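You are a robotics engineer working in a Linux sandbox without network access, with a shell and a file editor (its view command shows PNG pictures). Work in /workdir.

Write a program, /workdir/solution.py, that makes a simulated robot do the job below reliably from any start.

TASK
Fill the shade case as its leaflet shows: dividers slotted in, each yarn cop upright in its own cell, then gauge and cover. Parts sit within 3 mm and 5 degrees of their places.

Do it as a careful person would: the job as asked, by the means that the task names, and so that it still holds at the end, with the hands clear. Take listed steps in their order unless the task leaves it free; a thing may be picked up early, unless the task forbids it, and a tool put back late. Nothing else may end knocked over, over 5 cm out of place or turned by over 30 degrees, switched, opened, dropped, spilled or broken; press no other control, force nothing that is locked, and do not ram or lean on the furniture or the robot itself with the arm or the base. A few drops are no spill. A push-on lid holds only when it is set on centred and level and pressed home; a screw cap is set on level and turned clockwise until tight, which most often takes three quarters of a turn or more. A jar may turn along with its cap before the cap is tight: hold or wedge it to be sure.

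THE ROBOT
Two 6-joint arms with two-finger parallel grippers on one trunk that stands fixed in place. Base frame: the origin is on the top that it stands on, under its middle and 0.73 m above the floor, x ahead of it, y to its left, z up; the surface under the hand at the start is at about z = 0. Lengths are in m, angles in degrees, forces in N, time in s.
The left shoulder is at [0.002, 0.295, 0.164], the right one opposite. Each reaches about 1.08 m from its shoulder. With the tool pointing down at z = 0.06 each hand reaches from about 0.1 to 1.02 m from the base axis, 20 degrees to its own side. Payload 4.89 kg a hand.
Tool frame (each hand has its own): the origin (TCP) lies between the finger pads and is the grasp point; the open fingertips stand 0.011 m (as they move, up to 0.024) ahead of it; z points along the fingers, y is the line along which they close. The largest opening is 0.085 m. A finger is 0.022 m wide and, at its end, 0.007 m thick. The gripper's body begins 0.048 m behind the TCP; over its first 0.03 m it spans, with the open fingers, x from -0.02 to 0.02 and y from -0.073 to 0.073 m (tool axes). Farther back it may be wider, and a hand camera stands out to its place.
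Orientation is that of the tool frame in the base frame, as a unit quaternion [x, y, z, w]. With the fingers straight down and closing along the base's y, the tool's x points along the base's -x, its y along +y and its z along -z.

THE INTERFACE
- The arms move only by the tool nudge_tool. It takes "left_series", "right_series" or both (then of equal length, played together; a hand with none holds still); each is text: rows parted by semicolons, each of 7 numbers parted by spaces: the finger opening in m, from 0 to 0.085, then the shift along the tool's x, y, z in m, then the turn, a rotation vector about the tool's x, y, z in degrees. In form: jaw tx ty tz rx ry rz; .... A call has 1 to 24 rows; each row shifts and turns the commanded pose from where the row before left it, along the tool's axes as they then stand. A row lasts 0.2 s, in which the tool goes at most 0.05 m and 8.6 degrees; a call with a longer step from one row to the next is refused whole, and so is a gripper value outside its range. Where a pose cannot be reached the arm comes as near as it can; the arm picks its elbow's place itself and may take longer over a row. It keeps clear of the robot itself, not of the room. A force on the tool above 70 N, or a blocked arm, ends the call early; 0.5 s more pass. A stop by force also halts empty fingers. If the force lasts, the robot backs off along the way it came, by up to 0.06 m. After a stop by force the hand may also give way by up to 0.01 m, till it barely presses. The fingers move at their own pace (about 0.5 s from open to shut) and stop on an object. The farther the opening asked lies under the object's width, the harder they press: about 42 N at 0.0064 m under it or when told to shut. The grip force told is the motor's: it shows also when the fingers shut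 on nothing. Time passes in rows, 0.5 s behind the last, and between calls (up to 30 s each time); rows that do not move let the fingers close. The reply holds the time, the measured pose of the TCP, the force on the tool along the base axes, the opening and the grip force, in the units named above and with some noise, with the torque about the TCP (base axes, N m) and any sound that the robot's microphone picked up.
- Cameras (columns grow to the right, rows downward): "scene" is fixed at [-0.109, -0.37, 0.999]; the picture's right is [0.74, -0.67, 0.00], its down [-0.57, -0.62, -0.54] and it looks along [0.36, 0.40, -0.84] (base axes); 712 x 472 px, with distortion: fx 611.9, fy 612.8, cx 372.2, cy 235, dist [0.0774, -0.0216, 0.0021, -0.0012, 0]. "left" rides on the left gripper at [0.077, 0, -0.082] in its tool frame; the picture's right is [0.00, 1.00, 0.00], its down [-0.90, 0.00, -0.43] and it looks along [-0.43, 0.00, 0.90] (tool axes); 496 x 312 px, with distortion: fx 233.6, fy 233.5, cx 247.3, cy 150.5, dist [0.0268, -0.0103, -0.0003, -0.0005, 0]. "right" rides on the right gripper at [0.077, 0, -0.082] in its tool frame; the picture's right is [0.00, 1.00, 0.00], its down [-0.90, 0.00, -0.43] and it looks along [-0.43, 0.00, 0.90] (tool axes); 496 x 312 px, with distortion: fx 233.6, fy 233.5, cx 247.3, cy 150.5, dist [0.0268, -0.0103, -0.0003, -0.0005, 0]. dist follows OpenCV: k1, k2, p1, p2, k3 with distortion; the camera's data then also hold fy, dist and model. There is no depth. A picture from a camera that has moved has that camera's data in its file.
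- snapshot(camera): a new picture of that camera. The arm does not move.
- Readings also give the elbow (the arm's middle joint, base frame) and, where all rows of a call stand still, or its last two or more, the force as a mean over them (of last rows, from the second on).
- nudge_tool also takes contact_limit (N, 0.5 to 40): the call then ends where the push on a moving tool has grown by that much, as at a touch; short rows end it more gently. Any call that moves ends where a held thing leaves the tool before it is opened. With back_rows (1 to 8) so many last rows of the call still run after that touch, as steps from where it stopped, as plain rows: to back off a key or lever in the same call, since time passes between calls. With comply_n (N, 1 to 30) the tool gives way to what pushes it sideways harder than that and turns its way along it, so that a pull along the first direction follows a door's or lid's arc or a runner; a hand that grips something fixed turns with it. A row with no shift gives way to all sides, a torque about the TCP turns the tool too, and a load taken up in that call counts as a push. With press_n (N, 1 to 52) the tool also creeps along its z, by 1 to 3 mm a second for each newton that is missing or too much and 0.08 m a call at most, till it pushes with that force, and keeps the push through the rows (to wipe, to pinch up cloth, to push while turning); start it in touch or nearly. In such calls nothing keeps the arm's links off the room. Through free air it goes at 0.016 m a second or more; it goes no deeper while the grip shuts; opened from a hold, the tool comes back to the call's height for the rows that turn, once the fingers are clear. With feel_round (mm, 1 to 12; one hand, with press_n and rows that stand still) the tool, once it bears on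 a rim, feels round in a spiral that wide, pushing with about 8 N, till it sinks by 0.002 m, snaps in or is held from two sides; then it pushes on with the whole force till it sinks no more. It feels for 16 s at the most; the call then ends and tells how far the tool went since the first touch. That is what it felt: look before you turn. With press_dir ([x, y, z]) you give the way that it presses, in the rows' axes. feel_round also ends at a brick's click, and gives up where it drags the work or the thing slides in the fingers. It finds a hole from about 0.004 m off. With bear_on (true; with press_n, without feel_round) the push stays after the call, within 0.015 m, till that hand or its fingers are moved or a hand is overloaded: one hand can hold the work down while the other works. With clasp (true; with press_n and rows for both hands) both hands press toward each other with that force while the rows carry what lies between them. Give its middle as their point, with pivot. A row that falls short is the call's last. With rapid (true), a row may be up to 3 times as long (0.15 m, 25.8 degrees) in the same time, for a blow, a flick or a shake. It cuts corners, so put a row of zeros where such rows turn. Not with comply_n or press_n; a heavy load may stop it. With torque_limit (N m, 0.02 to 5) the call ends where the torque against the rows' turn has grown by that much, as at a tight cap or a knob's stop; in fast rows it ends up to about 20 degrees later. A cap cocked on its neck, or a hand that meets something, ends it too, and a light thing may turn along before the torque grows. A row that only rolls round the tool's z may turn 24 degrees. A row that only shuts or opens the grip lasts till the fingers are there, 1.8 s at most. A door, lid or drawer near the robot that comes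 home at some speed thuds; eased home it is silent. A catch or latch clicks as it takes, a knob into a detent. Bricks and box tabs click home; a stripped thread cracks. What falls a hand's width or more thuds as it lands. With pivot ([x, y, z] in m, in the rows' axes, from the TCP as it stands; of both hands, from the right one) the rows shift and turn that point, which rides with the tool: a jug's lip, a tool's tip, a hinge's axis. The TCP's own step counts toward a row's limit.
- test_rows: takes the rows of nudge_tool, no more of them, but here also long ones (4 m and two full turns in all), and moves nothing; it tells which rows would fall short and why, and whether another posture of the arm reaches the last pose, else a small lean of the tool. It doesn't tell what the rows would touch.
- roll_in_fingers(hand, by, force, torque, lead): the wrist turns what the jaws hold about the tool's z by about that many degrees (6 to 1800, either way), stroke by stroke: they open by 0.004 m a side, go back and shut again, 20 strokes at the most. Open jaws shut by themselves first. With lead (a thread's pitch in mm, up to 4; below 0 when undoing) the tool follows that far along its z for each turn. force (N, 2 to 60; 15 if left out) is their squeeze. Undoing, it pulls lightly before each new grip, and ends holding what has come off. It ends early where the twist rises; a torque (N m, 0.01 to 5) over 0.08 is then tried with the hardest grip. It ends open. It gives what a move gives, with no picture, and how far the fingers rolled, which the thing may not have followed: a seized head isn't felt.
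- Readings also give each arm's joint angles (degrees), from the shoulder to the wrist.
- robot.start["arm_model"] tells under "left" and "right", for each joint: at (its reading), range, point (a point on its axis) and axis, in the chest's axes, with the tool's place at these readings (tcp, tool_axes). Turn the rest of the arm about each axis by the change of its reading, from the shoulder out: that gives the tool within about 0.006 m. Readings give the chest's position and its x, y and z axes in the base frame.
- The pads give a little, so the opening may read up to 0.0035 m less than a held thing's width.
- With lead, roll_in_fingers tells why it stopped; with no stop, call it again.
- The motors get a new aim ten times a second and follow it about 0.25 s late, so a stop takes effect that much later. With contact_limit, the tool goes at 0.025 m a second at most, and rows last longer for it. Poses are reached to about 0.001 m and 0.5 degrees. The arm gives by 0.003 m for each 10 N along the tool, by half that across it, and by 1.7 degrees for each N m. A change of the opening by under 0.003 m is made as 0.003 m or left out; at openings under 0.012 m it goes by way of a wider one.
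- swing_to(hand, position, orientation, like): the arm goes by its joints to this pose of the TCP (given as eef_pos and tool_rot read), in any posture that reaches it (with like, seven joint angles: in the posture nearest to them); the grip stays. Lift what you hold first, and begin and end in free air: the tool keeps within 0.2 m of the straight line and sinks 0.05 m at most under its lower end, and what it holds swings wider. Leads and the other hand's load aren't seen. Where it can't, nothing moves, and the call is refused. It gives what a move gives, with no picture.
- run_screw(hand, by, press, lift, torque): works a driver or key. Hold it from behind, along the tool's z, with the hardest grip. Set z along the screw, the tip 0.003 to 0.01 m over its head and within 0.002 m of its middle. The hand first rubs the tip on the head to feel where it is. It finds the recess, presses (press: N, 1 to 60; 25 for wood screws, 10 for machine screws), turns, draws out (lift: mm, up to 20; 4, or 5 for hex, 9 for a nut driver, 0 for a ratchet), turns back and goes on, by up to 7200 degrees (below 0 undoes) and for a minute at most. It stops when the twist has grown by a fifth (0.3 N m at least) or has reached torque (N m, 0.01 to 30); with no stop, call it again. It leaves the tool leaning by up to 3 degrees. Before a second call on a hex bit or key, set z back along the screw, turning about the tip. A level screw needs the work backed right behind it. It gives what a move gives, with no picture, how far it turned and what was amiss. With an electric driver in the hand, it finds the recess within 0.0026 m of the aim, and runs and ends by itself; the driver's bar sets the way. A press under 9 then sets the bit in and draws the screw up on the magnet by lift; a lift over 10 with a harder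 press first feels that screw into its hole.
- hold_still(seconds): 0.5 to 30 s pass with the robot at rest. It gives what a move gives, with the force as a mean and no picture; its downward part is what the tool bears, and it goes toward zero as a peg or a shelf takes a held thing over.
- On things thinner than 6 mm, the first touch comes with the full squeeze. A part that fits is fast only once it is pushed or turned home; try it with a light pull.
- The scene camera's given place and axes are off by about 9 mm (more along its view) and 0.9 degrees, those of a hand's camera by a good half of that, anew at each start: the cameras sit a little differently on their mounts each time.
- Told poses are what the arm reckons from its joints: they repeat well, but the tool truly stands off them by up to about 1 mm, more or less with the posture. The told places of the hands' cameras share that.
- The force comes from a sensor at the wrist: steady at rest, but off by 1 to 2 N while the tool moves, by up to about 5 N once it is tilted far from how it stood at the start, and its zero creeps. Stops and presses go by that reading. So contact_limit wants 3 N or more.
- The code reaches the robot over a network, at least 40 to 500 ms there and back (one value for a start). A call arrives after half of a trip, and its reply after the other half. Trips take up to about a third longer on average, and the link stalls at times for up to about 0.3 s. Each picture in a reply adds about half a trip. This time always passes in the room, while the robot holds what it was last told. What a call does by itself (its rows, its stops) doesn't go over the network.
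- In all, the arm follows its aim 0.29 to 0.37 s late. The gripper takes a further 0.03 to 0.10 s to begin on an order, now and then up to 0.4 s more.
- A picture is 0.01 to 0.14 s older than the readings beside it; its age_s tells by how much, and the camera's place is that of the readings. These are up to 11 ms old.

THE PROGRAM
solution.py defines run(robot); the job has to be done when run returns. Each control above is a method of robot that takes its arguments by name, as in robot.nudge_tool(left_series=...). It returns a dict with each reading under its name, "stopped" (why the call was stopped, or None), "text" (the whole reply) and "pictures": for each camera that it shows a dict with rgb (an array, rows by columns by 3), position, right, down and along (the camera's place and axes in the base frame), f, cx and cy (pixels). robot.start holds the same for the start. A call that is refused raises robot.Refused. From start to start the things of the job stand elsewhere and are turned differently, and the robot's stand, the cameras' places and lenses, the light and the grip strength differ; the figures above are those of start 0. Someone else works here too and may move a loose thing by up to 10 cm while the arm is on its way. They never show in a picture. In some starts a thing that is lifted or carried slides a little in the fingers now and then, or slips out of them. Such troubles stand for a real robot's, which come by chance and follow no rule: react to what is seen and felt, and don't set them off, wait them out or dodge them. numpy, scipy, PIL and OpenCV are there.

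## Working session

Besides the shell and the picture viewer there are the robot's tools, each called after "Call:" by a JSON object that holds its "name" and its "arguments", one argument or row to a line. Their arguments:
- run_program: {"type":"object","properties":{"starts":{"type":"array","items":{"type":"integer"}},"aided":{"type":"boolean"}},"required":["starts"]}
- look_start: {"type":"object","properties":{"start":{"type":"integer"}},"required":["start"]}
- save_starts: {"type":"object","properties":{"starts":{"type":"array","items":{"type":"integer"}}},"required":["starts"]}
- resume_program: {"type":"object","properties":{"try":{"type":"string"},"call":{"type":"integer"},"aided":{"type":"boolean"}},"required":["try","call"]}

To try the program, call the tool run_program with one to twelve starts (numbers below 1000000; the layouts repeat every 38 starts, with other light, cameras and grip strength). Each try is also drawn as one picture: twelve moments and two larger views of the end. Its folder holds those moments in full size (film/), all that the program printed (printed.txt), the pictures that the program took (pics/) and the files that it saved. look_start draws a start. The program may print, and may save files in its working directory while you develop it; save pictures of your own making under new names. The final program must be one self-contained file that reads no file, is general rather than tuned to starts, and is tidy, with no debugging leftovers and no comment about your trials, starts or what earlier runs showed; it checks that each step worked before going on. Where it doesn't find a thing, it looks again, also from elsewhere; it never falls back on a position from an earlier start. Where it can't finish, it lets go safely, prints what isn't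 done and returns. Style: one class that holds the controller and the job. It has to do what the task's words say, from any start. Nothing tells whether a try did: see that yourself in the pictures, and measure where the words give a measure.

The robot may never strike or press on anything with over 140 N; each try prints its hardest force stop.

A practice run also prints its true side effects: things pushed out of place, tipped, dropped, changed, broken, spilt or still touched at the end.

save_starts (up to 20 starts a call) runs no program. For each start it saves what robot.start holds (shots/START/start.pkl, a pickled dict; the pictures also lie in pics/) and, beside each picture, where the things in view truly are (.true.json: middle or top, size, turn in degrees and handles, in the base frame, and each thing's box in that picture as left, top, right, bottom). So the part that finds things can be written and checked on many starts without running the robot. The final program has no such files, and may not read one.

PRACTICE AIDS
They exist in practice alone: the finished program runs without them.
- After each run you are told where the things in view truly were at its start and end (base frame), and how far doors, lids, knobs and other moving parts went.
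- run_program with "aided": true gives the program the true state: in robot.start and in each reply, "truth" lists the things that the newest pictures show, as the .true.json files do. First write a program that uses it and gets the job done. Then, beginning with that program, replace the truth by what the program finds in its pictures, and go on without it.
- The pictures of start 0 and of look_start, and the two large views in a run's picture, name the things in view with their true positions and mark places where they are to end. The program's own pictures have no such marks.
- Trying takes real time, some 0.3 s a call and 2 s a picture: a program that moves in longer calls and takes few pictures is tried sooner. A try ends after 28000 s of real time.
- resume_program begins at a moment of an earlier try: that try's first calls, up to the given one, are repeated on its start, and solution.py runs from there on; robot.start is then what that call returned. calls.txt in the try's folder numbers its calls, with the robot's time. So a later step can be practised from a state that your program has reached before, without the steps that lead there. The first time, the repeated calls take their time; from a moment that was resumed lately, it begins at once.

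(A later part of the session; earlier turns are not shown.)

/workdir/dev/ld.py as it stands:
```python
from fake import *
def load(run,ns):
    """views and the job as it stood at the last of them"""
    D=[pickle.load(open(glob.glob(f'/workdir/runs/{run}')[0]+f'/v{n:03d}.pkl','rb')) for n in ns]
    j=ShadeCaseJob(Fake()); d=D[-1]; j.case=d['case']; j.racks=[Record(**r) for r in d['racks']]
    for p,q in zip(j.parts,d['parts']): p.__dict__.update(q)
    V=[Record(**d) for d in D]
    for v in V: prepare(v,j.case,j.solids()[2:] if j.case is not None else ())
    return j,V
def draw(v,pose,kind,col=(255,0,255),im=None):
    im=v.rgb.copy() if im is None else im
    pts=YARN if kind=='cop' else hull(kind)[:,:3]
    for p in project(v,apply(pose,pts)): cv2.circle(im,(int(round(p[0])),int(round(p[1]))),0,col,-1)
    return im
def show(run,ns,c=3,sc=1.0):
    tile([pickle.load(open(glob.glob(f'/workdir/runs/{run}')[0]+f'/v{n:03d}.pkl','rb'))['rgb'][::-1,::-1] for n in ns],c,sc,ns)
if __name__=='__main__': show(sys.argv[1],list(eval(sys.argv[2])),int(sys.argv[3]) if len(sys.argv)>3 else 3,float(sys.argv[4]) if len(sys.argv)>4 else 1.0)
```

View /workdir/dev/v/t.png

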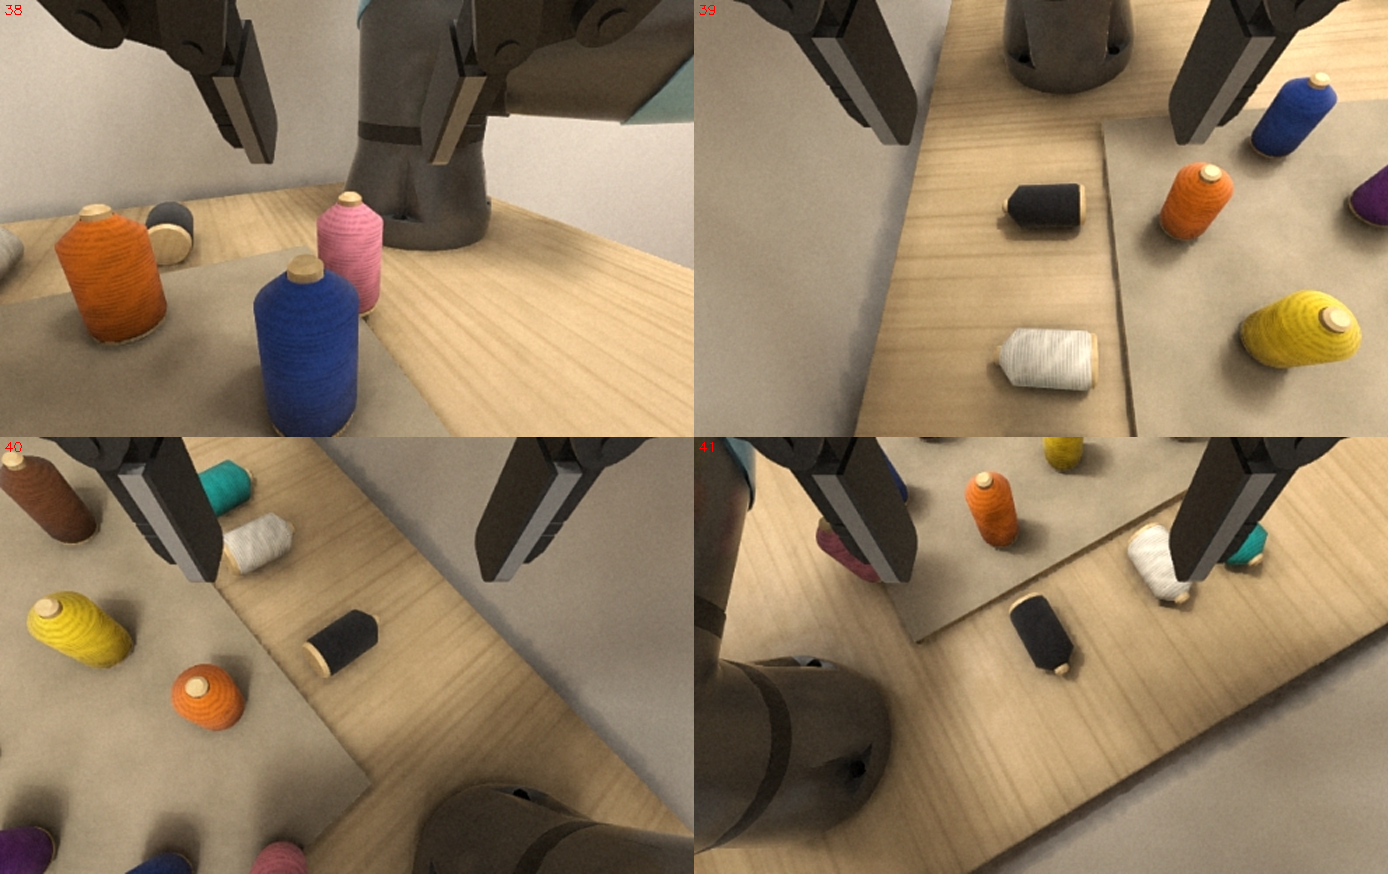

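```bash
cd /workdir; sed -n 1,135p src/10_geom.py; cat dev/tail.py | head -120
```

```text
# ---------------------------------------------------------------- geometry

def unit(v):
    return v / np.maximum(np.linalg.norm(v, axis=-1, keepdims=True), 1e-12)


def dot(a, b):
    return (a * b).sum(-1)


def turn(axis, degrees):
    """Rotation matrices about an axis."""
    vector = np.radians(degrees)[..., None] * axis
    return Rotation.from_rotvec(vector.reshape(-1, 3)).as_matrix().reshape(vector.shape[:-1] + (3, 3))


def frame(position=(0, 0, 0), axes=np.eye(3)):
    """4 x 4 poses from positions and rotation matrices."""
    position = np.asarray(position, float)
    pose = np.zeros(np.broadcast_shapes(position.shape[:-1], axes.shape[:-2]) + (4, 4))
    pose[..., :3, :3], pose[..., :3, 3], pose[..., 3, 3] = axes, position, 1.0
    return pose


def nudged(values):
    """The pose made of a shift (m) and a rotation vector (rad)."""
    return frame(values[:3], Rotation.from_rotvec(values[3:]).as_matrix())


def inverse(pose):
    return np.linalg.inv(pose)


def apply(pose, points):
    return points @ np.swapaxes(pose[..., :3, :3], -1, -2) + pose[..., None, :3, 3]


def difference(a, b):
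    """Shift (m) and rotation vector (degrees) from pose a to pose b, in the axes of a."""
    step = inverse(a) @ b
    return step[..., :3, 3], Rotation.from_matrix(step[..., :3, :3]).as_rotvec(degrees=True)


def close(a, b, shift, degrees):
    """Tells whether two poses differ by less than that shift and turn."""
    return bool(np.less(np.linalg.norm(difference(a, b), axis=1), (shift, degrees)).all())


def between(a, b, shares):
    """Poses on the straight way from a to b."""
    shift, rotation = difference(a, b)
    shares = np.asarray(shares, float)
    return a @ frame(shares[:, None] * shift, turn(unit(rotation), shares * np.linalg.norm(rotation)))


def grid(*axes):
    return np.stack(np.meshgrid(*axes, indexing="ij"), -1).reshape(-1, len(axes))


def other_hand(hand):
    return HANDS[hand == "right"]


def mirrored(hand, poses):
    flip = np.diag([1.0, -1.0, 1.0, 1.0])
    return poses if hand == "right" else flip @ poses @ flip


def wrist_of(poses):
    return poses[..., :3, 3] - HAND_LENGTH * poses[..., :3, 2]


def joints_for(hand, poses):
    """Joint angles for tool poses, elbow up; NaN where a pose is out of range."""
    poses = mirrored(hand, poses)
    across, ahead = poses[..., :3, 0], poses[..., :3, 2]
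    wrist = wrist_of(poses) - ARM_BASE
    with np.errstate(invalid="ignore"):
        pan = np.arctan2(wrist[..., 1], wrist[..., 0]) - np.arcsin(ARM_OFFSET / np.hypot(wrist[..., 0], wrist[..., 1]))
        out = np.stack([np.cos(pan), np.sin(pan), 0 * pan], -1)
        side = np.cross(Z, out)
        link = unit(np.cross(ahead, side))
        far, high = dot(wrist - WRIST_LINK * link, out), (wrist - WRIST_LINK * link)[..., 2]
        elbow = np.arccos((far ** 2 + high ** 2 - UPPER_ARM ** 2 - FOREARM ** 2) / (2 * UPPER_ARM * FOREARM))
        shoulder = np.arctan2(far, high) - np.arctan2(FOREARM * np.sin(elbow), UPPER_ARM + FOREARM * np.cos(elbow))
        bend = shoulder + elbow + np.arctan2(link[..., 2], dot(link, out))
        roll = np.arctan2(dot(np.cross(across, link), ahead), -dot(link, across))
        joints = np.stack([pan, shoulder, elbow, bend, np.arccos(dot(ahead, side)), roll], -1)
        return np.where(((joints > JOINT_LOW) & (joints < JOINT_HIGH)).all(-1, keepdims=True), joints, np.nan)


def arm_shape(hand, joints):
    """The tool poses for joint angles, and the spheres (x, y, z, radius) that fill the arm's links."""
    pan, shoulder, elbow, bend, swivel, roll = np.moveaxis(joints, -1, 0)[..., None]
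    out = np.cos(pan) * X + np.sin(pan) * Y
    side = np.cross(Z, out)
    upper, fore, link = (np.sin(a) * out + np.cos(a) * Z
                         for a in (shoulder, shoulder + elbow, shoulder + elbow - bend + np.pi / 2))
    ahead = np.cos(swivel) * side + np.sin(swivel) * np.cross(side, link)
    across = -np.cos(roll) * link - np.sin(roll) * np.cross(ahead, link)
    knee = ARM_BASE + UPPER_ARM * upper
    end = knee + FOREARM * fore
    wrist = end + ARM_OFFSET * side + WRIST_LINK * link
    tool = frame(wrist + HAND_LENGTH * ahead, np.stack([across, np.cross(ahead, across), ahead], -1))
    links = [(ARM_BASE - 0.15 * Z + 0 * out, 0.17 * Z, 5, 0.07),
             (ARM_BASE + 0.07 * side, 0.085 * side, 3, 0.064),
             (ARM_BASE + 0.138 * side + 0.05 * upper, 0.33 * upper, 8, 0.057),
             (knee + 0.02 * side, 0.135 * side, 4, 0.064),
             (knee + 0.007 * side + 0.05 * fore, 0.3 * fore, 8, 0.046),
             (end - 0.018 * side, 0.125 * side, 4, 0.045),
             (wrist - 0.122 * link, 0.09 * link, 3, 0.045),
             (wrist - 0.022 * ahead, 0.085 * ahead, 4, 0.045)]
    centres = np.stack([start + share * run for start, run, count, _ in links for share in np.linspace(0, 1, count)], -2)
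    radii = np.array([radius for _, _, count, radius in links for _ in range(count)])
    centres = centres if hand == "right" else centres * [1, -1, 1]
    return mirrored(hand, tool), np.concatenate([centres, radii[:, None] + 0 * centres[..., :1]], -1)


def joint_line(a, b):
    """Closely spaced joint angles from a to b."""
    return np.linspace(a, b, int(np.abs((b - a) * JOINT_WEIGHTS).max() / 0.08) + 2)


def fingertips(opening):
    """How far the fingertips stand ahead of the TCP."""
    return 0.024 - 0.013 * (opening / OPEN) ** 2.5


def hand_spheres(opening):
    """The spheres that fill the gripper and its camera, in the tool frame."""
    half, tip = opening / 2, fingertips(opening)
    spheres = [(0, 0, -0.145, 0.04), (0, 0, -0.118, 0.04), (0.084, 0, -0.097, 0.024), (0.052, 0, -0.112, 0.014)]
    for s in (1, -1):


# ======================= dev only
import pickle, time, functools, os, traceback
np.set_printoptions(suppress=True, precision=1, linewidth=220)
_LOG = open('log.txt', 'w')
def log(*a): print(*a, file=_LOG, flush=True)
_fit_part = fit_part
LASTFIT = [None]; FITS = []
def fit_part(*a, **k):
    LASTFIT[0] = _fit_part(*a, **k); FITS.append(LASTFIT[0]); return LASTFIT[0]
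FALLS = []; _fit_fallen = fit_fallen; _rwu = right_way_up
def fit_fallen(*a):
    r = _fit_fallen(*a); FALLS.append(f'm{r[0].mark:.2f}'); return r
def right_way_up(*a):
    r = _rwu(*a); FALLS.append(f'c{r[1]:.2f}'); return r
def _lean(g): return np.degrees(np.arctan2(g[0, 2], -g[2, 2]))
class Spy:
    def __init__(s, robot): s.r = robot; s.Refused = robot.Refused; s.start = robot.start; s.n = 0; s.truth = []; s.clock = 0
    def __getattr__(s, name):
        def call(**k):
            s.n += 1
            try: r = getattr(s.r, name)(**k)
            except s.r.Refused as e: log('   REFUSED', str(e)[:200]); raise
            s.clock = r.get('clock', s.clock)
            if name == 'snapshot': s.truth = r.get('truth', [])
            t = r['text']
            if r['stopped'] and 'changed by as much' not in r['stopped']: log('   STOP', s.n, r['stopped'][:200])
            for line in t.split('\n'):
                if 'sound' in line.lower() or 'thud' in line.lower() or 'click' in line.lower(): log('   SOUND', s.n, line[:150])
            return r
        return call
class Dev(ShadeCaseJob):
    nview = 0; verbose = False
    def T(s): return f'[{s.robot.n} {s.robot.clock:.0f}s]'
    def err(s, part, pose):
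        key = {'cop': f'{part.colour} yarn', 'long': 'long div', 'short': 'short div', 'gauge': 'gauge', 'cover': 'cover'}[part.kind]
        c = [t for t in s.robot.truth if key in t['name']]
        if not c or pose is None: return ''
        t = min(c, key=lambda t: np.linalg.norm(pose[:3, 3] - t['centre']))
        return f"err{(pose[:3, 3] - t['centre']) * 1e3} tilt{t['tilt']}/{np.degrees(np.arccos(np.clip(pose[2, 2], -1, 1))):.0f}"
    def F(s): f = LASTFIT[0]; return f'sh{f.share:.2f}/{f.tried}'
    def snap(s, hand):
        v = super().snap(hand); s.nview += 1; v.n = s.nview
        d = {k: getattr(v, k) for k in ('rgb', 'told', 'tool', 'focal', 'centre', 'dist', 'robot', 'pose', 'n')}
        d.update(hand=hand, case=s.case, truth=s.robot.truth, parts=[vars(p).copy() for p in s.parts], racks=[vars(r) for r in s.racks], held=s.held[hand] and s.held[hand].name)
        pickle.dump(d, open(f'v{s.nview:03d}.pkl', 'wb')); return v
    def calibrate(s):
        super().calibrate(); log(s.T(), 'case', s.case[:3, 3] * 1e3, f'{np.degrees(s.case[1, 0]):.2f}', [np.r_[s.mount[h][:3, 3] * 1e3] for h in HANDS])
    def identify(s, views, area, *a):
        m = [p for p in s.parts if p.pose is None]; t = time.process_time(); super().identify(views, area, *a)
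        log(s.T(), f'identify v{views[0].n}-{views[-1].n} cpu{time.process_time() - t:.0f}', 'missing:', [p.name for p in m if p.pose is None],
            *([f'{p.name} {p.pose[:3, 3] * 1e3} z{p.pose[2, 2]:.2f}' for p in m if p.pose is not None] if len(m) < 6 else []))
    def plan(s, part, home=True):
        t = time.process_time(); p = super().plan(part, home)
        log(s.T(), 'PLAN', part.name, part.pose[:3, 3] * 1e3, [f'{q.hand} {q.to} {'w%.0f ' % (1e3 * wider(part.kind, q.grip)) * (q.to == 'pass')}lean{_lean(q.grip):.0f} cost{q.cost:.1f}' for q in p[:1]], f'cpu{time.process_time() - t:.1f}'); return p
    def send(s, hand, poses, still=0, **o):
        r = super().send(hand, poses, still, **o)
        if not r:
            import sys; f = sys._getframe(1); names = []
            while f and len(names) < 4:
                if f.f_code.co_name not in names: names.append(f.f_code.co_name)
                f = f.f_back
            if not {'set_down', 'level', 'stand_up', 'let_down'} & set(names[:3]) and not (o.get('contact_limit') == 3 and 'pick' in names[:3]):
                log('   SHORT', '<'.join(names), (s.state['stopped'] or '')[:60], 'left', (poses[-1] - s.measured(hand))[:3, 3] * 1e3, 'q', np.degrees(s.joints(hand)).round(), 'F', s.state[hand + '_wrist_force'])
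        return r
    def travel(s, hand, goal):
        r = super().travel(hand, goal)
        if not r: log('   travel failed', hand, s.T())
        return r
    def confirm(s, views, part):
        p = part.pose; FITS.clear(); r = super().confirm(views, part)
        LASTFIT[0] = max(FITS, key=lambda f: f.share)
        log(f'   confirm v{views[-1].n}', part.name, bool(r), s.F(), 'moved', (part.pose - p)[:3, 3] * 1e3, s.err(part, part.pose)); return r
    def check_around(s, view, centre):
        b = [p for p in s.parts if p.pose is not None]; super().check_around(view, centre)
        for p in b:
            if p.pose is None: log('   GONE', p.name)
    def pick(s, part, plan):
        r = super().pick(part, plan); log('   pick', r, r and f'w{s.opening(r) * 1e3:.1f} lean{_lean(part.grip):.0f}'); return r
    def measure_grip(s, view, part):
        g = part.grip; FITS.clear(); r = super().measure_grip(view, part); LASTFIT[0] = max(FITS, key=lambda f: f.share); n = inverse(view.tool) @ LASTFIT[0].pose
        n = part.grip; log(f'   grip v{view.n}', bool(r), s.F(), (n - g)[:3, 3] * 1e3, f'{_lean(n) - _lean(g):.1f}', s.err(part, view.tool @ part.grip)); return r
    def set_down(s, hand, way):
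        r = super().set_down(hand, way); log('   down', bool(r), (s.measured(hand) - way[2])[:3, 3] * 1e3); return r
    def slot_in(s, hand, part, target):
        n = s.robot.n; s.verbose = (part, target); r = super().slot_in(hand, part, target); s.verbose = False
        log('   slot', r, 'calls', s.robot.n - n, (s.measured(hand) @ part.grip - target)[:3, 3] * 1e3); return r
    def wrench(s, hand):
        w = super().wrench(hand)
        if s.verbose:
            import sys; L = sys._getframe(1).f_locals
            if 'place' in L and 'unloaded' in L and 'step' in L:
                f, t = (w - L['unloaded']).reshape(2, 3); m = L['mouth']; t = t + np.cross((s.measured(hand) - m)[:3, 3], f)
                sh, ro = difference(m, s.measured(hand) @ s.verbose[0].grip @ frame(-SIZE[s.verbose[0].kind][2] / 2 * Z) @ (np.eye(4) if s.verbose[0].grip[0, 0] > 0 else HALF_TURN))
                log('      .', L['place'] * 1e3, 'is', np.linalg.pinv(L['to_pose']) @ np.r_[sh, np.radians(ro)] * 1e3, 'load', np.r_[f @ m[:3, :3], t @ m[:3, :3]] @ L['to_pose'])
        return w
    def verify(s, part):
        super().verify(part); p = LASTFIT[0].pose
        log(f'   verify v{s.nview}', part.name, bool(part.done), s.F(), (p - s.case @ part.home)[:3, 3] * 1e3, s.err(part, p))
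    def measure_cops(s):
        c = s.case; o = super().measure_cops()
        log(s.T(), f'MEASURE v{s.nview} case', (s.case - c)[:2, 3] * 1e3, *[f'{k[:3]} ' + ('None' if v is None else f'{v[0] * 1e3:.1f},{v[1] * 1e3:.1f}') for k, v in o.items()]); return o
    def pinch(s, part, goal, yaw):
        r = super().pinch(part, goal, yaw); log('   pinch', part.name, yaw, bool(r)); return r
    def level(s, hand, part):
        g = part.grip; super().level(hand, part); log('   LEVEL', (part.grip - g)[:3, 3] * 1e3)
    def find_fallen(s, views, part, area):
        t = time.process_time(); super().find_fallen(views, part, area)
        log(s.T(), f'FALLEN v{views[0].n}-{s.nview}', part.name, FALLS, None if part.pose is None else part.pose[:3, 3] * 1e3, s.err(part, part.pose), f'cpu{time.process_time() - t:.0f}'); FALLS.clear()
    def hand_over(s, giver, part):
        r = super().hand_over(giver, part); log(s.T(), 'HANDOVER', giver, r); return r
    def holding(s, hand):
        p = s.held[hand]; r = super().holding(hand)
        if p and not r: log(s.T(), 'LOST', p.name, f'w{s.opening(hand) * 1e3:.1f} at', p.last[:3, 3] * 1e3)
        return r
SAVED = None
MAKE = lambda robot: Dev(Spy(robot))
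def run(robot):
    j = MAKE(robot)
```

```bash
cd /workdir; cat src/50_motion.py; cat dev/x_cop.py
```

```text
class Unfinished(Exception):
    """The job cannot be carried on."""


class ShadeCaseJob:
    """Drives the two arms, keeps track of the parts on the bench and fills the case."""

    def __init__(self, robot):
        self.robot = robot
        self.state = robot.start
        self.random = np.random.default_rng(0)
        self.aim = {hand: self.measured(hand) for hand in HANDS}
        self.jaw = {hand: OPEN for hand in HANDS}
        self.held = {hand: None for hand in HANDS}
        self.rest = {hand: None for hand in HANDS}
        self.mount = {hand: np.eye(4) for hand in HANDS}
        self.case = None
        self.parts = parts_in_order()
        self.racks = []
        self.trued = False
        self.doubtful = []
        self.barred = {hand: [np.full(3, np.inf)] for hand in HANDS}

    # ------------------------------------------------------------ moving

    def measured(self, hand):
        return frame(self.state[hand + "_eef_pos"], Rotation.from_quat(self.state[hand + "_tool_rot"]).as_matrix())

    def joints(self, hand):
        return np.radians(np.delete(self.state[hand + "_joint angles"], 2))

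    def opening(self, hand):
        return self.state[hand + "_width"]

    def send(self, hand, poses, still=0, **options):
        """Plays poses as rows, then stands still for some rows; tells whether all of them ran."""
        poses = np.concatenate([poses, np.repeat(poses[-1:], still, 0)])
        for rows in np.array_split(poses, -(-len(poses) // 24)):
            steps = np.hstack(difference(np.concatenate([self.aim[hand][None], rows[:-1]]), rows))
            text = "; ".join(" ".join(f"{value:.6f}" for value in (self.jaw[hand], *step)) for step in steps)
            try:
                self.state = self.robot.nudge_tool(**{hand + "_series": text}, **options)
            except self.robot.Refused:
                return False
            ended = self.state["stopped"] or not close(rows[-1], self.measured(hand), 0.008, 4)
            self.aim[hand], self.rest[hand] = self.measured(hand) if ended else rows[-1], None
            if ended:
                self.barred[hand] += [] if self.state["stopped"] else [wrist_of(rows[-1])]
                return False
        return True

    def straight(self, hand, goal, step=0.025, **options):
        shift, rotation = difference(self.aim[hand], goal)
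        count = int(max(np.linalg.norm(shift) / step, np.linalg.norm(rotation) / 6)) + 1
        return self.send(hand, between(self.aim[hand], goal, np.arange(1, count + 1) / count), **options)

    def position(self, hand, goal):
        """Takes the tool, in free air, to a pose as exactly as it goes."""
        for _ in range(3):
            if not self.straight(hand, goal, still=1):
                return False
            shift, rotation = difference(goal, self.measured(hand))
            if np.abs(shift).max() < 0.0005 and np.abs(rotation).max() < 0.3:
                break
            self.aim[hand] = self.measured(hand)
        return True

    def set_jaw(self, hand, opening):
        self.jaw[hand] = opening
        if not self.send(hand, self.aim[hand][None], still=1):
            self.send(hand, self.aim[hand][None], still=3)

    def travel(self, hand, goal):
        """Takes the arm to these joint angles by a way that is clear of everything; tells whether it got there."""
        corners = None if np.isnan(goal).any() else self.route(hand, goal)
        if corners is None:
            return False
        legs = []
        for way in map(joint_line, corners, corners[1:]):
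            poses = arm_shape(hand, way)[0]
            shift, rotation = difference(poses[:-1], poses[1:])
            rows = np.r_[0, np.cumsum(np.maximum(np.linalg.norm(shift, axis=1) / 0.045, np.linalg.norm(rotation, axis=1) / 8))]
            marks = np.interp(np.linspace(0, rows[-1] + 2, int(rows[-1]) + 4)[1:], [0, 1.5, rows[-1] + 1.0, rows[-1] + 2],
                              [0, min(0.5, rows[-1] / 3), max(rows[-1] - 0.2, rows[-1] / 2), rows[-1]])
            legs.append(np.stack([np.interp(marks, rows, angles) for angles in way.T], 1))
        self.aim[hand] = self.measured(hand)
        return self.send(hand, arm_shape(hand, np.concatenate(legs))[0], still=2)

    def route(self, hand, goal):
        """The corners, as joint angles, of a way from here to the goal that keeps clear of everything, or None."""
        ends, load = np.stack([self.joints(hand), goal]), self.held[hand]
        spheres = hand_spheres(max(self.opening(hand), self.jaw[hand]))
        spheres = np.r_[spheres, carried(load.grip, hull(load.kind))] if load else spheres
        solids, other = self.solids(load), self.other_arm(hand)

        def margins(joints):
            moving, room = self.clearance(hand, joints, spheres, solids)
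            return np.stack([room, gap_between(moving, other) - 0.012, underside(moving) - CLEAR + 0.01], 1)

        def free(joints):
            gone = np.linalg.norm(arm_shape(hand, joints)[0][:, :3, 3] - end_poses[:, None, :3, 3], axis=-1)
            needed = np.minimum((at_ends[:, None] + gone[..., None] * [0.1, 0.1, 0.5]).min(0), 0.015) - 0.004
            return (margins(joints) > needed).all(1)

        def reaches(a, b):
            return free(joint_line(a, b)[::5]).all() and free(joint_line(a, b)).all()

        def grow(tree, towards):
            branch = min(tree, key=lambda branch: np.linalg.norm((branch[-1] - towards) * JOINT_WEIGHTS))
            line = joint_line(branch[-1], towards)
            blocked = next((k for k in range(0, len(line), 6) if not free(line[k:k + 6]).all()), None)
            if blocked != 0:
                tree.append(branch + [towards if blocked is None else line[blocked - 2]])
            return blocked is None

        end_poses, at_ends = arm_shape(hand, ends)[0], margins(ends)
        raised = [joints_for(hand, frame(height * Z) @ end_poses) for height in (0.03, 0.07, 0.15)]
        for detour in [[]] + [[pair[side]] for pair in raised[:2] for side in (0, 1)] + [list(pair) for pair in raised]:
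            corners = [ends[0], *detour, ends[1]]
            if np.isfinite(corners).all() and all(map(reaches, corners, corners[1:])):
                return corners
        trees = [[ends[0]]], [[ends[1]]]
        for count in range(400):
            near, far = trees[count % 2], trees[1 - count % 2]
            swing, size = self.random.normal(0, 0.35, 6), len(near)
            swing[3:] += [swing[1] + swing[2], 0, 0]
            middle = ends[0] + (ends[1] - ends[0]) * self.random.uniform(0, 1, 6)
            swing += (RESTS[0] - middle) * self.random.uniform(0, 0.5) * [0, 1, 1, 1, 1, 0]
            grow(near, np.clip(middle + swing, JOINT_LOW, JOINT_HIGH))
            if len(near) > size and grow(far, near[-1][-1]):
                rest, corners = trees[0][-1] + trees[1][-1][-2::-1], [ends[0]]
                while len(rest) > 1:
                    rest = rest[next(k for k in range(len(rest) - 1, 0, -1) if k == 1 or reaches(rest[0], rest[k])):]
                    corners.append(rest[0])
                return corners
        return None

    def body(self, hand, joints=None):
        """The spheres that fill an arm and its hand, as they stand or at other joint angles."""
        tool, links = arm_shape(hand, self.joints(hand) if joints is None else joints)
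        return np.concatenate([links, carried(tool, hand_spheres(self.opening(hand)))])

    def other_arm(self, hand, joints=None):
        """The spheres of the other arm, and of what it holds, that this one has to keep clear of."""
        other = other_hand(hand)
        spheres, load = self.body(other, joints), joints is None and self.held[other]
        spheres[:8, 3] += BASE_MARGIN
        return np.r_[spheres, carried(self.measured(other) @ load.grip, hull(load.kind))] if load else spheres

    @staticmethod
    def clearance(hand, joints, spheres, solids):
        """For rows of joint angles: the spheres that move, and how far they stay from the solids, the post and the arm itself."""
        tool, links = arm_shape(hand, joints)
        moving = np.concatenate([links[:, 8:], carried(tool, spheres)], 1)
        own = gap_between(moving[:, 20:], links[:, :16]) - 0.027
        room = distance_to(solids, moving[..., :3]) - moving[..., 3]
        room[:, 21:23] -= WRIST_MARGIN
        elbow = gap_between(links[:, 19:20], POST) - ELBOW_MARGIN
        return moving, np.min([own, elbow, gap_between(moving, POST) - 0.003, room.min(1)], 0)

    def solids(self, ignore=None):
        """Everything on and round the bench that the arms have to keep clear of."""
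        if self.case is None:
            return [solid(frame((0.5, 0, 0)), (2, 2, 0.24)), solid(frame((0.5, -1.02, 0)), (2, 1, 2)),
                    solid(frame((1.2, 0, 0)), (1, 2, 2)), solid(frame((0.68, 0, 0)), (0.3, 0.7, 0.6))]
        loose = [shape for part in self.parts if part.pose is not None and part is not ignore
                 for shape in shapes(part.kind, part.pose, 0.006 * part.done)]
        return fixtures(self.case) + self.racks + loose

    def rests(self, hand):
        """The places where an arm can wait, as indices into RESTS; the one where it is comes first."""
        free = self.clearance(hand, RESTS, hand_spheres(OPEN), self.solids())[1] > 0.015
        return sorted(np.flatnonzero(free), key=lambda index: index != self.rest[hand])

    def park(self, hand, rest=None):
        """Takes an arm out of the way; tells whether it got there."""
        for index in self.rests(hand) if rest is None else [rest]:
            if self.rest[hand] == index or self.travel(hand, RESTS[index]):
                self.rest[hand] = index
                return True
        return False

    def go(self, hand, pose, rest):
        """Travels to a tool pose, with the other arm waiting at that rest."""
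        other = other_hand(hand)
        return ((self.park(other, rest) or (not self.held[hand] and self.park(hand) and self.park(other, rest)))
                and self.travel(hand, joints_for(hand, pose)))

    # ------------------------------------------------------------ looking

    def snap(self, hand):
        """A picture from a hand's camera, with all that is needed to measure in it."""
        picture = self.robot.snapshot(camera=hand)["pictures"][hand]
        axes = Rotation.from_matrix(np.transpose([picture[name] for name in ("right", "down", "along")])).as_matrix()
        tool = self.measured(hand)
        view = Record(rgb=np.asarray(picture["rgb"]), told=frame(tool[:3, 3] + tool[:3, :3] @ CAMERA_AT, axes), tool=tool,
                      focal=np.array([picture["f"], picture.get("fy", picture["f"])]),
                      centre=np.array([picture["cx"], picture["cy"]]), dist=np.array(picture.get("dist", [0.0] * 5)),
                      robot=np.concatenate([POST] + [self.body(side) for side in HANDS]))
        view.pose = view.told @ self.mount[hand]
        prepare(view, self.case, self.solids()[2:] if self.case is not None else ())
        return view

    def look(self, hand, target, offset, pan=0):
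        """A picture with target pan degrees from its middle, from as near to target + offset as can be, or None."""
        self.park(other_hand(hand))
        self.jaw[hand] = OPEN
        distance, wanted = np.linalg.norm(offset), -unit(np.asarray(offset, float))
        sights = unit(wanted + np.r_[np.zeros((1, 3)), self.random.normal(0, 0.22, (40, 3))])
        sights, rolls = np.repeat(sights, 18, 0), np.tile(np.arange(0, 360, 20), len(sights))
        flat = unit(np.cross(sights, turn(Z, rolls) @ X))
        axes = np.stack([np.cross(flat, sights), flat, sights], -1) @ turn(X, pan) @ turn(Y, 30)
        joints = joints_for(hand, frame(target - distance * sights - axes @ CAMERA_AT, axes))
        cost = 4 * np.arccos(np.clip(sights @ wanted, -1, 1)) + 0.5 * np.arccos(np.clip(-axes[:, 2, 2], -1, 1)) \
            + 0.3 * np.abs(joints - self.joints(hand)).max(1)
        order = np.array([index for index in np.argsort(cost) if np.isfinite(cost[index])][:300], int)
        if not len(order):
            return None
        moving, room = self.clearance(hand, joints[order], hand_spheres(OPEN), self.solids())
        lines = target - np.linspace(0.1, 0.8, 8)[:, None] * distance * sights[order][:, None]
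        lines = np.concatenate([lines, np.full(lines.shape[:2] + (1,), 0.02)], -1)
        other = self.other_arm(hand)
        good = np.min([gap_between(lines, arm_shape(hand, joints[order])[1][:, :28]), gap_between(lines, other), room - 0.012,
                       gap_between(moving, other) - 0.025, underside(moving) - CLEAR], 0) > 0
        for index in order[good][:3]:
            if self.travel(hand, joints[index]):
                return self.snap(hand)
        return None

    def looks(self, hand, sights):
        """The pictures that can be had of these sights, each given as for look."""
        return [view for view in (self.look(hand, *sight) for sight in sights) if view]

    def either_looks(self, sights, swap=False):
        """The same, each picture by the nearer hand or else by the other one; swap turns that order round."""
        views = []
        for target, offset in sights:
            first = HANDS[int(target[1] > 0.15) ^ swap]
            views += self.looks(first, [(target, offset)]) or self.looks(other_hand(first), [(target, offset)])
        return views


class Drop(Dev):
    armed = ()
    def send(s, hand, poses, still=0, **o):
        import sys
        p = s.held[hand]
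        if p and p.name in s.armed and sys._getframe(1).f_code.co_name == 'travel' and len(poses) > 3:
            over = np.flatnonzero((np.abs(apply(inverse(s.case), (poses @ p.grip)[:, :3, 3])[:, :2]) < (0.1, 0.125)).all(1))
            if len(over):
                s.armed = [n for n in s.armed if n != p.name]
                k = max(s.luck.choice(over) - 1, 1)
                if k > 18:
                    super().send(hand, poses[:k - 4]); poses = poses[k - 4:]; k = 4
                rows = np.concatenate([poses, poses[-1:], poses[-1:], poses[-1:]])[:k + 3]
                steps = np.hstack(difference(np.concatenate([s.aim[hand][None], rows[:-1]]), rows))
                text = "; ".join(" ".join(f"{v:.6f}" for v in (s.jaw[hand] if i < k else WIDTH[p.kind] + 0.012, *step)) for i, step in enumerate(steps))
                s.state = s.robot.nudge_tool(**{hand + "_series": text}); s.aim[hand] = s.measured(hand); s.rest[hand] = None
                super().send(hand, s.aim[hand][None], 2)
                log(s.T(), 'DROPPED', p.name, k, len(poses)); return False
        return super().send(hand, poses, still, **o)
def MAKE(robot):
    j = Drop(Spy(robot)); j.luck = np.random.default_rng(int(robot.start['pictures']['scene']['rgb'].sum()))
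    names = [c + ' cop' for c in YARNS]
    j.armed = [j.luck.choice(names[:4]), j.luck.choice(names[4:8]), j.luck.choice(names[8:])]
    return j
```

```bash
cd /workdir; sed -n 135,204p src/10_geom.py; grep -v '      \.' runs/039_start164/log.txt | awk '/PLAN right short/{f=1} f' | cut -c1-220 | head -40
```

```text
    for s in (1, -1):
        spheres += [(0, s * 0.017, -0.072, 0.025), (-0.04, 0, -0.098 + s * 0.008, 0.023)]
        for x in (-0.006, 0.006):
            spheres += [(x, s * (half + 0.0038), tip - 0.005, 0.0055), (x, s * (half + 0.006), tip - 0.014, 0.007),
                        (x, s * (half + 0.007), tip - 0.024, 0.007), (x, s * (half + 0.007), tip - 0.034, 0.008),
                        (x, s * (half + 0.016), tip - 0.048, 0.013), (x, s * (half / 2 + 0.036), tip / 2 - 0.06, 0.013),
                        (x, s * 0.054, -0.073, 0.014), (x, s * (half / 2 + 0.012), tip / 2 - 0.056, 0.012)]
    return np.array(spheres)


def carried(poses, spheres):
    centres = apply(poses, spheres[:, :3])
    return np.concatenate([centres, spheres[:, 3:] + 0 * centres[..., :1]], -1)


def solid(pose, size, round_=False):
    """A box, or a cylinder along its z, about the middle given by pose."""
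    return Record(pose=pose, half=np.asarray(size) / 2, round_=round_)


def distance_to(solids, points):
    """Signed distance from points to the nearest of the solids."""
    nearest = np.full(points.shape[:-1], 1.0)
    for shape in solids:
        local = np.abs((points - shape.pose[:3, 3]) @ shape.pose[:3, :3])
        if shape.round_:
            local[..., 0], local[..., 1] = np.hypot(local[..., 0], local[..., 1]), 0.0
        excess = local - shape.half
        outside = np.maximum(excess, 0)
        nearest = np.minimum(nearest, np.sqrt(dot(outside, outside)) + np.minimum(excess.max(-1), 0))
    return nearest


def first_hit(solids, starts, lines):
    """How far rays go before they meet the box round one of the solids."""
    nearest = np.full(lines.shape[:-1], np.inf)
    for shape in solids:
        start, line = (starts - shape.pose[:3, 3]) @ shape.pose[:3, :3], lines @ shape.pose[:3, :3] + 1e-12
        enter, leave = (-np.sign(line) * shape.half - start) / line, (np.sign(line) * shape.half - start) / line
        enter, leave = np.maximum(enter.max(-1), 0), leave.min(-1)
        nearest = np.where(enter < leave, np.minimum(nearest, enter), nearest)
    return nearest


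def fixtures(case):
    """The table, the mat, the two walls, the leaflet and the case as solids."""
    return [solid(case @ frame(middle, turn(Y, lean)), size) for middle, lean, size in FIXTURES]


def gap_between(a, b):
    """The smallest gap between two sets of spheres."""
    squares = dot(a[..., :3], a[..., :3])[..., None] + dot(b[..., :3], b[..., :3])[..., None, :] \
        - 2 * a[..., :3] @ np.swapaxes(b[..., :3], -1, -2)
    return (np.sqrt(np.maximum(squares, 0)) - a[..., 3:] - b[..., None, :, 3]).min((-1, -2))


def corners_of(size):
    return grid(*np.outer(size, [-0.5, 0.5]))


def hull(kind):
    """Points along the edges of a part, as spheres, in its own frame."""
    half = np.array(SIZE[kind]) / 2
    if kind == "cop":
        points = np.concatenate([turn(Z, np.arange(0, 360, 45)) @ (0.018 * X + z * Z) for z in (-0.034, -0.01, 0.015)]
                                + [[0.03 * Z]])
    else:
        points = grid(*[np.linspace(-h, h, int(h / 0.01) + 1) if h > 0.005 else [0.0] for h in half])
        points = points[(np.abs(points) > half - 0.004).sum(1) >= 2]
    return np.c_[points, np.zeros(len(points))]
[282 621s] PLAN right short divider [ 419.8 -119.9   26. ] ['right home lean0 cost0.2'] cpu0.3
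   confirm v43 right short divider True sh0.93/56 moved [ 0.5 -0.4 -0.1] err[ 0.2 -0.3 -0.1] tilt0/0
   pick right w4.0 lean-0
   grip v44 True sh0.76/37 [-0.1  0.3  0. ] -0.0 err[ 1.2 -0.4 12. ] tilt1/0
   SHORT send<straight<slot_in<put stopped in row 1 (right hand): the force on the tool changed left [-0.3 -0.3 -1.9] q [  38.   11.  115.  123.   88. -142.] F [-0.8, 0.4, -0.5]
   slot False calls 2 [-4.4  0.2 42.7]
   LEVEL [ 0.  -0.  11.8]
   grip v45 True sh0.74/35 [-0.9 -0.1  0.1] -0.0 err[-0.5  0.3 -0.2] tilt1/0
   STOP 326 stopped in row 9 (right hand): the held thing left the tool; the commanded pose is now the measured one
   SHORT send<straight<move<<genexpr> stopped in row 9 (right hand): the held thing left the tool; left [-0.1 -1.  -0. ] q [  37.   12.  115.  123.   87. -143.] F [-0.6, 0.4, 0.1]
   slot False calls 25 [ 5.  -1.9 33.9]
[326 716s] LOST right short divider w0.0 at [360.5 -12.1  65.9]
[333 729s] identify v46-48 cpu0 missing: ['right short divider']
[359 800s] FALLEN v46-60 right short divider ['m0.31', 'm0.37', 'c0.02', 'm0.42', 'c0.03'] None  cpu19
[365 819s] identify v61-63 cpu0 missing: ['right short divider']
[378 850s] FALLEN v61-69 right short divider ['m0.36', 'm0.50', 'c0.11'] [451.2  86.1   1.6] err[ 95.2  -3.9 -30.4] tilt0/176 cpu11
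[378 850s] PLAN right short divider [451.2  86.1   1.6] [] cpu0.2
[378 850s] PLAN orange cop [488.1 -22.   43.5] ['right stand lean0 cost4.7'] cpu2.2
   confirm v70 orange cop True sh0.89/71 moved [0.3 0.  0. ] err[ 0.4  0.  -0.5] tilt0/0
   pick right w36.0 lean-0
   grip v71 True sh0.92/49 [ 0.2  0.2 -0.2] 0.0 err[-0.6 -0.1  0.1] tilt0/0
   down True [ 0.4 -0.1  0.4]
[394 892s] PLAN right short divider [451.2  86.1   1.6] [] cpu0.1
[394 892s] PLAN cover [470.1 315.   61.7] ['left stand lean0 cost1.4'] cpu2.3
   confirm v72 cover False sh0.05/167 moved [0. 0. 0.] 
   pick None None
[403 916s] identify v73-75 cpu1 missing: [] cover [444.8 356.6  61.4] z1.00
[403 916s] PLAN right short divider [451.2  86.1   1.6] [] cpu0.1
[403 916s] PLAN orange cop [515.8  89.6  43.5] ['right stand lean0 cost4.7'] cpu2.2
   confirm v76 orange cop True sh0.93/70 moved [0.2 0.2 0. ] err[ 0.  -0.1 -0.5] tilt0/0
   pick right w35.5 lean0
   STOP 414 stopped in row 5 (right hand): the held thing left the tool; the commanded pose is now the measured one
   SOUND 414 heard: thud
   SHORT send<travel<go<carry stopped in row 5 (right hand): the held thing left the tool; left [ -3.9 -96.  -23.9] q [ 35.  25.  82. 108.  90.  52.] F [-0.8, 0.1, -0.6]
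   travel failed right [414 944s]
[414 944s] LOST orange cop w28.5 at [519.   65.8 162.9]
[420 956s] identify v77-79 cpu0 missing: [] orange cop [517.3  91.6  43.5] z1.00
[420 956s] PLAN right short divider [451.2  86.1   1.6] [] cpu0.1
[420 956s] PLAN orange cop [517.3  91.6  43.5] ['right stand lean0 cost4.7'] cpu2.3
   confirm v80 orange cop True sh0.91/70 moved [0.1 0.  0. ] err[ 0.3  0.6 -0.5] tilt0/0
```

```bash
cd /workdir; for s in 169 171; do echo == $s; grep -v '      \.' runs/039_start$s/log.txt | awk '/DROPPED (white|brown|grey|black)/{f=1} f' | cut -c1-200 | head -36; done
```

```text
== 169
[588 1213s] DROPPED white cop 8 13
   travel failed right [588 1213s]
[588 1213s] LOST white cop w28.7 at [331.5  76.9 146.5]
[594 1224s] identify v74-76 cpu1 missing: ['white cop']
[600 1236s] identify v77-79 cpu3 missing: [] white cop [379.5  30.9 101.6] z-1.00
[600 1236s] PLAN white cop [379.5  30.9 101.6] ['right lay lean125 cost9.8'] cpu2.1
   confirm v80 white cop False sh0.39/36 moved [0. 0. 0.] err[ 0.5 10.9 13.6] tilt105/175
   pick None None
[608 1259s] identify v81-83 cpu1 missing: ['white cop']
[614 1271s] identify v84-86 cpu3 missing: ['white cop']
[621 1290s] identify v87-89 cpu3 missing: ['white cop']
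[628 1308s] identify v90-92 cpu3 missing: ['white cop']
[636 1329s] identify v93-95 cpu3 missing: ['white cop']
[664 1413s] identify v96-104 cpu1 missing: [] white cop [315.9 -34.1  31.6] z-0.92
[664 1413s] PLAN white cop [315.9 -34.1  31.6] ['right lay lean155 cost13.9'] cpu0.9
   confirm v105 white cop False sh0.46/28 moved [0. 0. 0.] err[-63.1 -54.1 -56.4] tilt105/156
   pick None None
[674 1438s] identify v106-108 cpu1 missing: ['white cop']
[680 1450s] identify v109-111 cpu3 missing: ['white cop']
[687 1467s] identify v112-114 cpu3 missing: ['white cop']
[696 1492s] identify v115-117 cpu3 missing: ['white cop']
[702 1505s] identify v118-120 cpu2 missing: ['white cop']
[725 1573s] identify v121-128 cpu3 missing: ['white cop']
[744 1622s] identify v129-135 cpu2 missing: [] white cop [383.9  35.7  62.7] z0.53
[744 1622s] PLAN white cop [383.9  35.7  62.7] [] cpu1.1
[744 1622s] PLAN orange cop [404.2  14.6  51.5] [] cpu1.2
[744 1622s] PLAN pink cop [405.2  65.1  51.5] ['right stand lean12 cost6.2'] cpu1.8
   confirm v136 pink cop True sh1.00/16 moved [ 1.   1.2 -0. ] err[ 0.2  0.3 -0.5] tilt0/0
   pick right w35.5 lean12
   grip v137 True sh0.82/62 [ 0.2  0.1 -0.3] -0.0 err[ 0.3 -0.2  0.9] tilt1/0
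   down True [ 0.2 -0.3  0.7]
[762 1665s] PLAN white cop [383.9  35.7  62.7] [] cpu1.0
[762 1665s] PLAN orange cop [404.2  14.6  51.5] [] cpu1.1
[762 1665s] PLAN blue cop [355.3  14.6  51.5] [] cpu1.2
[762 1665s] PLAN teal cop [354.1  64.5  51.5] ['right stand lean0 cost5.8'] cpu1.6
   confirm v138 teal cop False sh1.00/14 moved [0. 0. 0.] err[-0.9  0.5 -0.5] tilt0/0
== 171
[615 1215s] DROPPED brown cop 4 10
   travel failed right [615 1215s]
[615 1215s] LOST brown cop w28.5 at [314.3 -73.6 218. ]
[621 1228s] identify v77-79 cpu2 missing: [] brown cop [303.6 -84.2  29.5] z0.40
[621 1228s] PLAN brown cop [303.6 -84.2  29.5] [] cpu1.1
[621 1228s] PLAN blue cop [354.  -85.3  51.5] ['right stand lean0 cost5.0'] cpu0.5
   confirm v80 blue cop True sh1.00/16 moved [-0.7 -0.6 -0. ] err[ 0.4  0.1 -0.5] tilt0/0
   pick right w35.5 lean0
   grip v81 True sh1.00/47 [-0.4 -0.1 -0.4] 0.8 err[ 0.1 -0.3  0.6] tilt0/1
   down True [-0.3  0.1  0.3]
[639 1265s] PLAN brown cop [303.6 -84.2  29.5] [] cpu1.0
[639 1265s] PLAN grey cop [304.8 -35.7  51.5] ['right stand lean0 cost5.5'] cpu1.0
   confirm v82 grey cop True sh1.00/16 moved [-0.7 -0.1 -0. ] err[ 0.1  0.3 -0.5] tilt0/0
   GONE brown cop
   pick None None
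[647 1281s] identify v83-85 cpu2 missing: [] brown cop [299.9 -83.1  34.5] z0.36
[647 1281s] PLAN brown cop [299.9 -83.1  34.5] [] cpu0.9
[647 1281s] PLAN grey cop [304.1 -35.7  51.5] ['right stand lean12 cost6.7'] cpu1.8
   confirm v86 grey cop True sh1.00/16 moved [ 0.3 -0.1 -0. ] err[ 0.4  0.1 -0.5] tilt0/0
   pick right w36.0 lean12
   grip v87 True sh0.85/62 [ 0.6  0.1 -0.6] 0.1 err[ 0.3 -0.2  0.5] tilt0/0
   down True [ 0.5 -0.3  0.6]
[666 1319s] PLAN brown cop [299.9 -83.1  34.5] [] cpu0.8
[666 1319s] PLAN teal cop [354.3 -36.1  51.5] ['right stand lean0 cost5.2'] cpu1.3
   confirm v88 teal cop True sh1.00/16 moved [ 1.  -0.5  0. ] err[ 0.4 -0.7 -0.5] tilt0/0
   pick right w35.5 lean-0
   grip v89 True sh1.00/45 [-0.4 -0.2 -0.3] 1.2 err[ 0.4 -0.5  0. ] tilt0/1
   down True [0.2 0.  0.8]
[683 1353s] PLAN brown cop [299.9 -83.1  34.5] [] cpu0.7
[683 1353s] PLAN purple cop [ 354.9 -135.4   51.5] ['right stand lean0 cost5.6'] cpu1.7
   confirm v90 purple cop True sh1.00/16 moved [0.1 0.6 0. ] err[ 0.1 -0.8 -0.5] tilt0/0
   pick right w35.2 lean0
   grip v91 True sh0.91/47 [ 3.  -0.   1.4] 1.8 err[-2.1  1.1  3.4] tilt0/2
   down True [0.1 0.3 4.3]
[702 1388s] PLAN brown cop [299.9 -83.1  34.5] [] cpu0.6
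[702 1388s] PLAN white cop [305.3  14.3  51.5] ['right stand lean0 cost5.6'] cpu1.4
```

```bash
cd /workdir/dev; ./pd ld.py 039_start169 '[74,75,76,77,78,79,80,81,82]' 3 1.1
```

```text
(no output)
```

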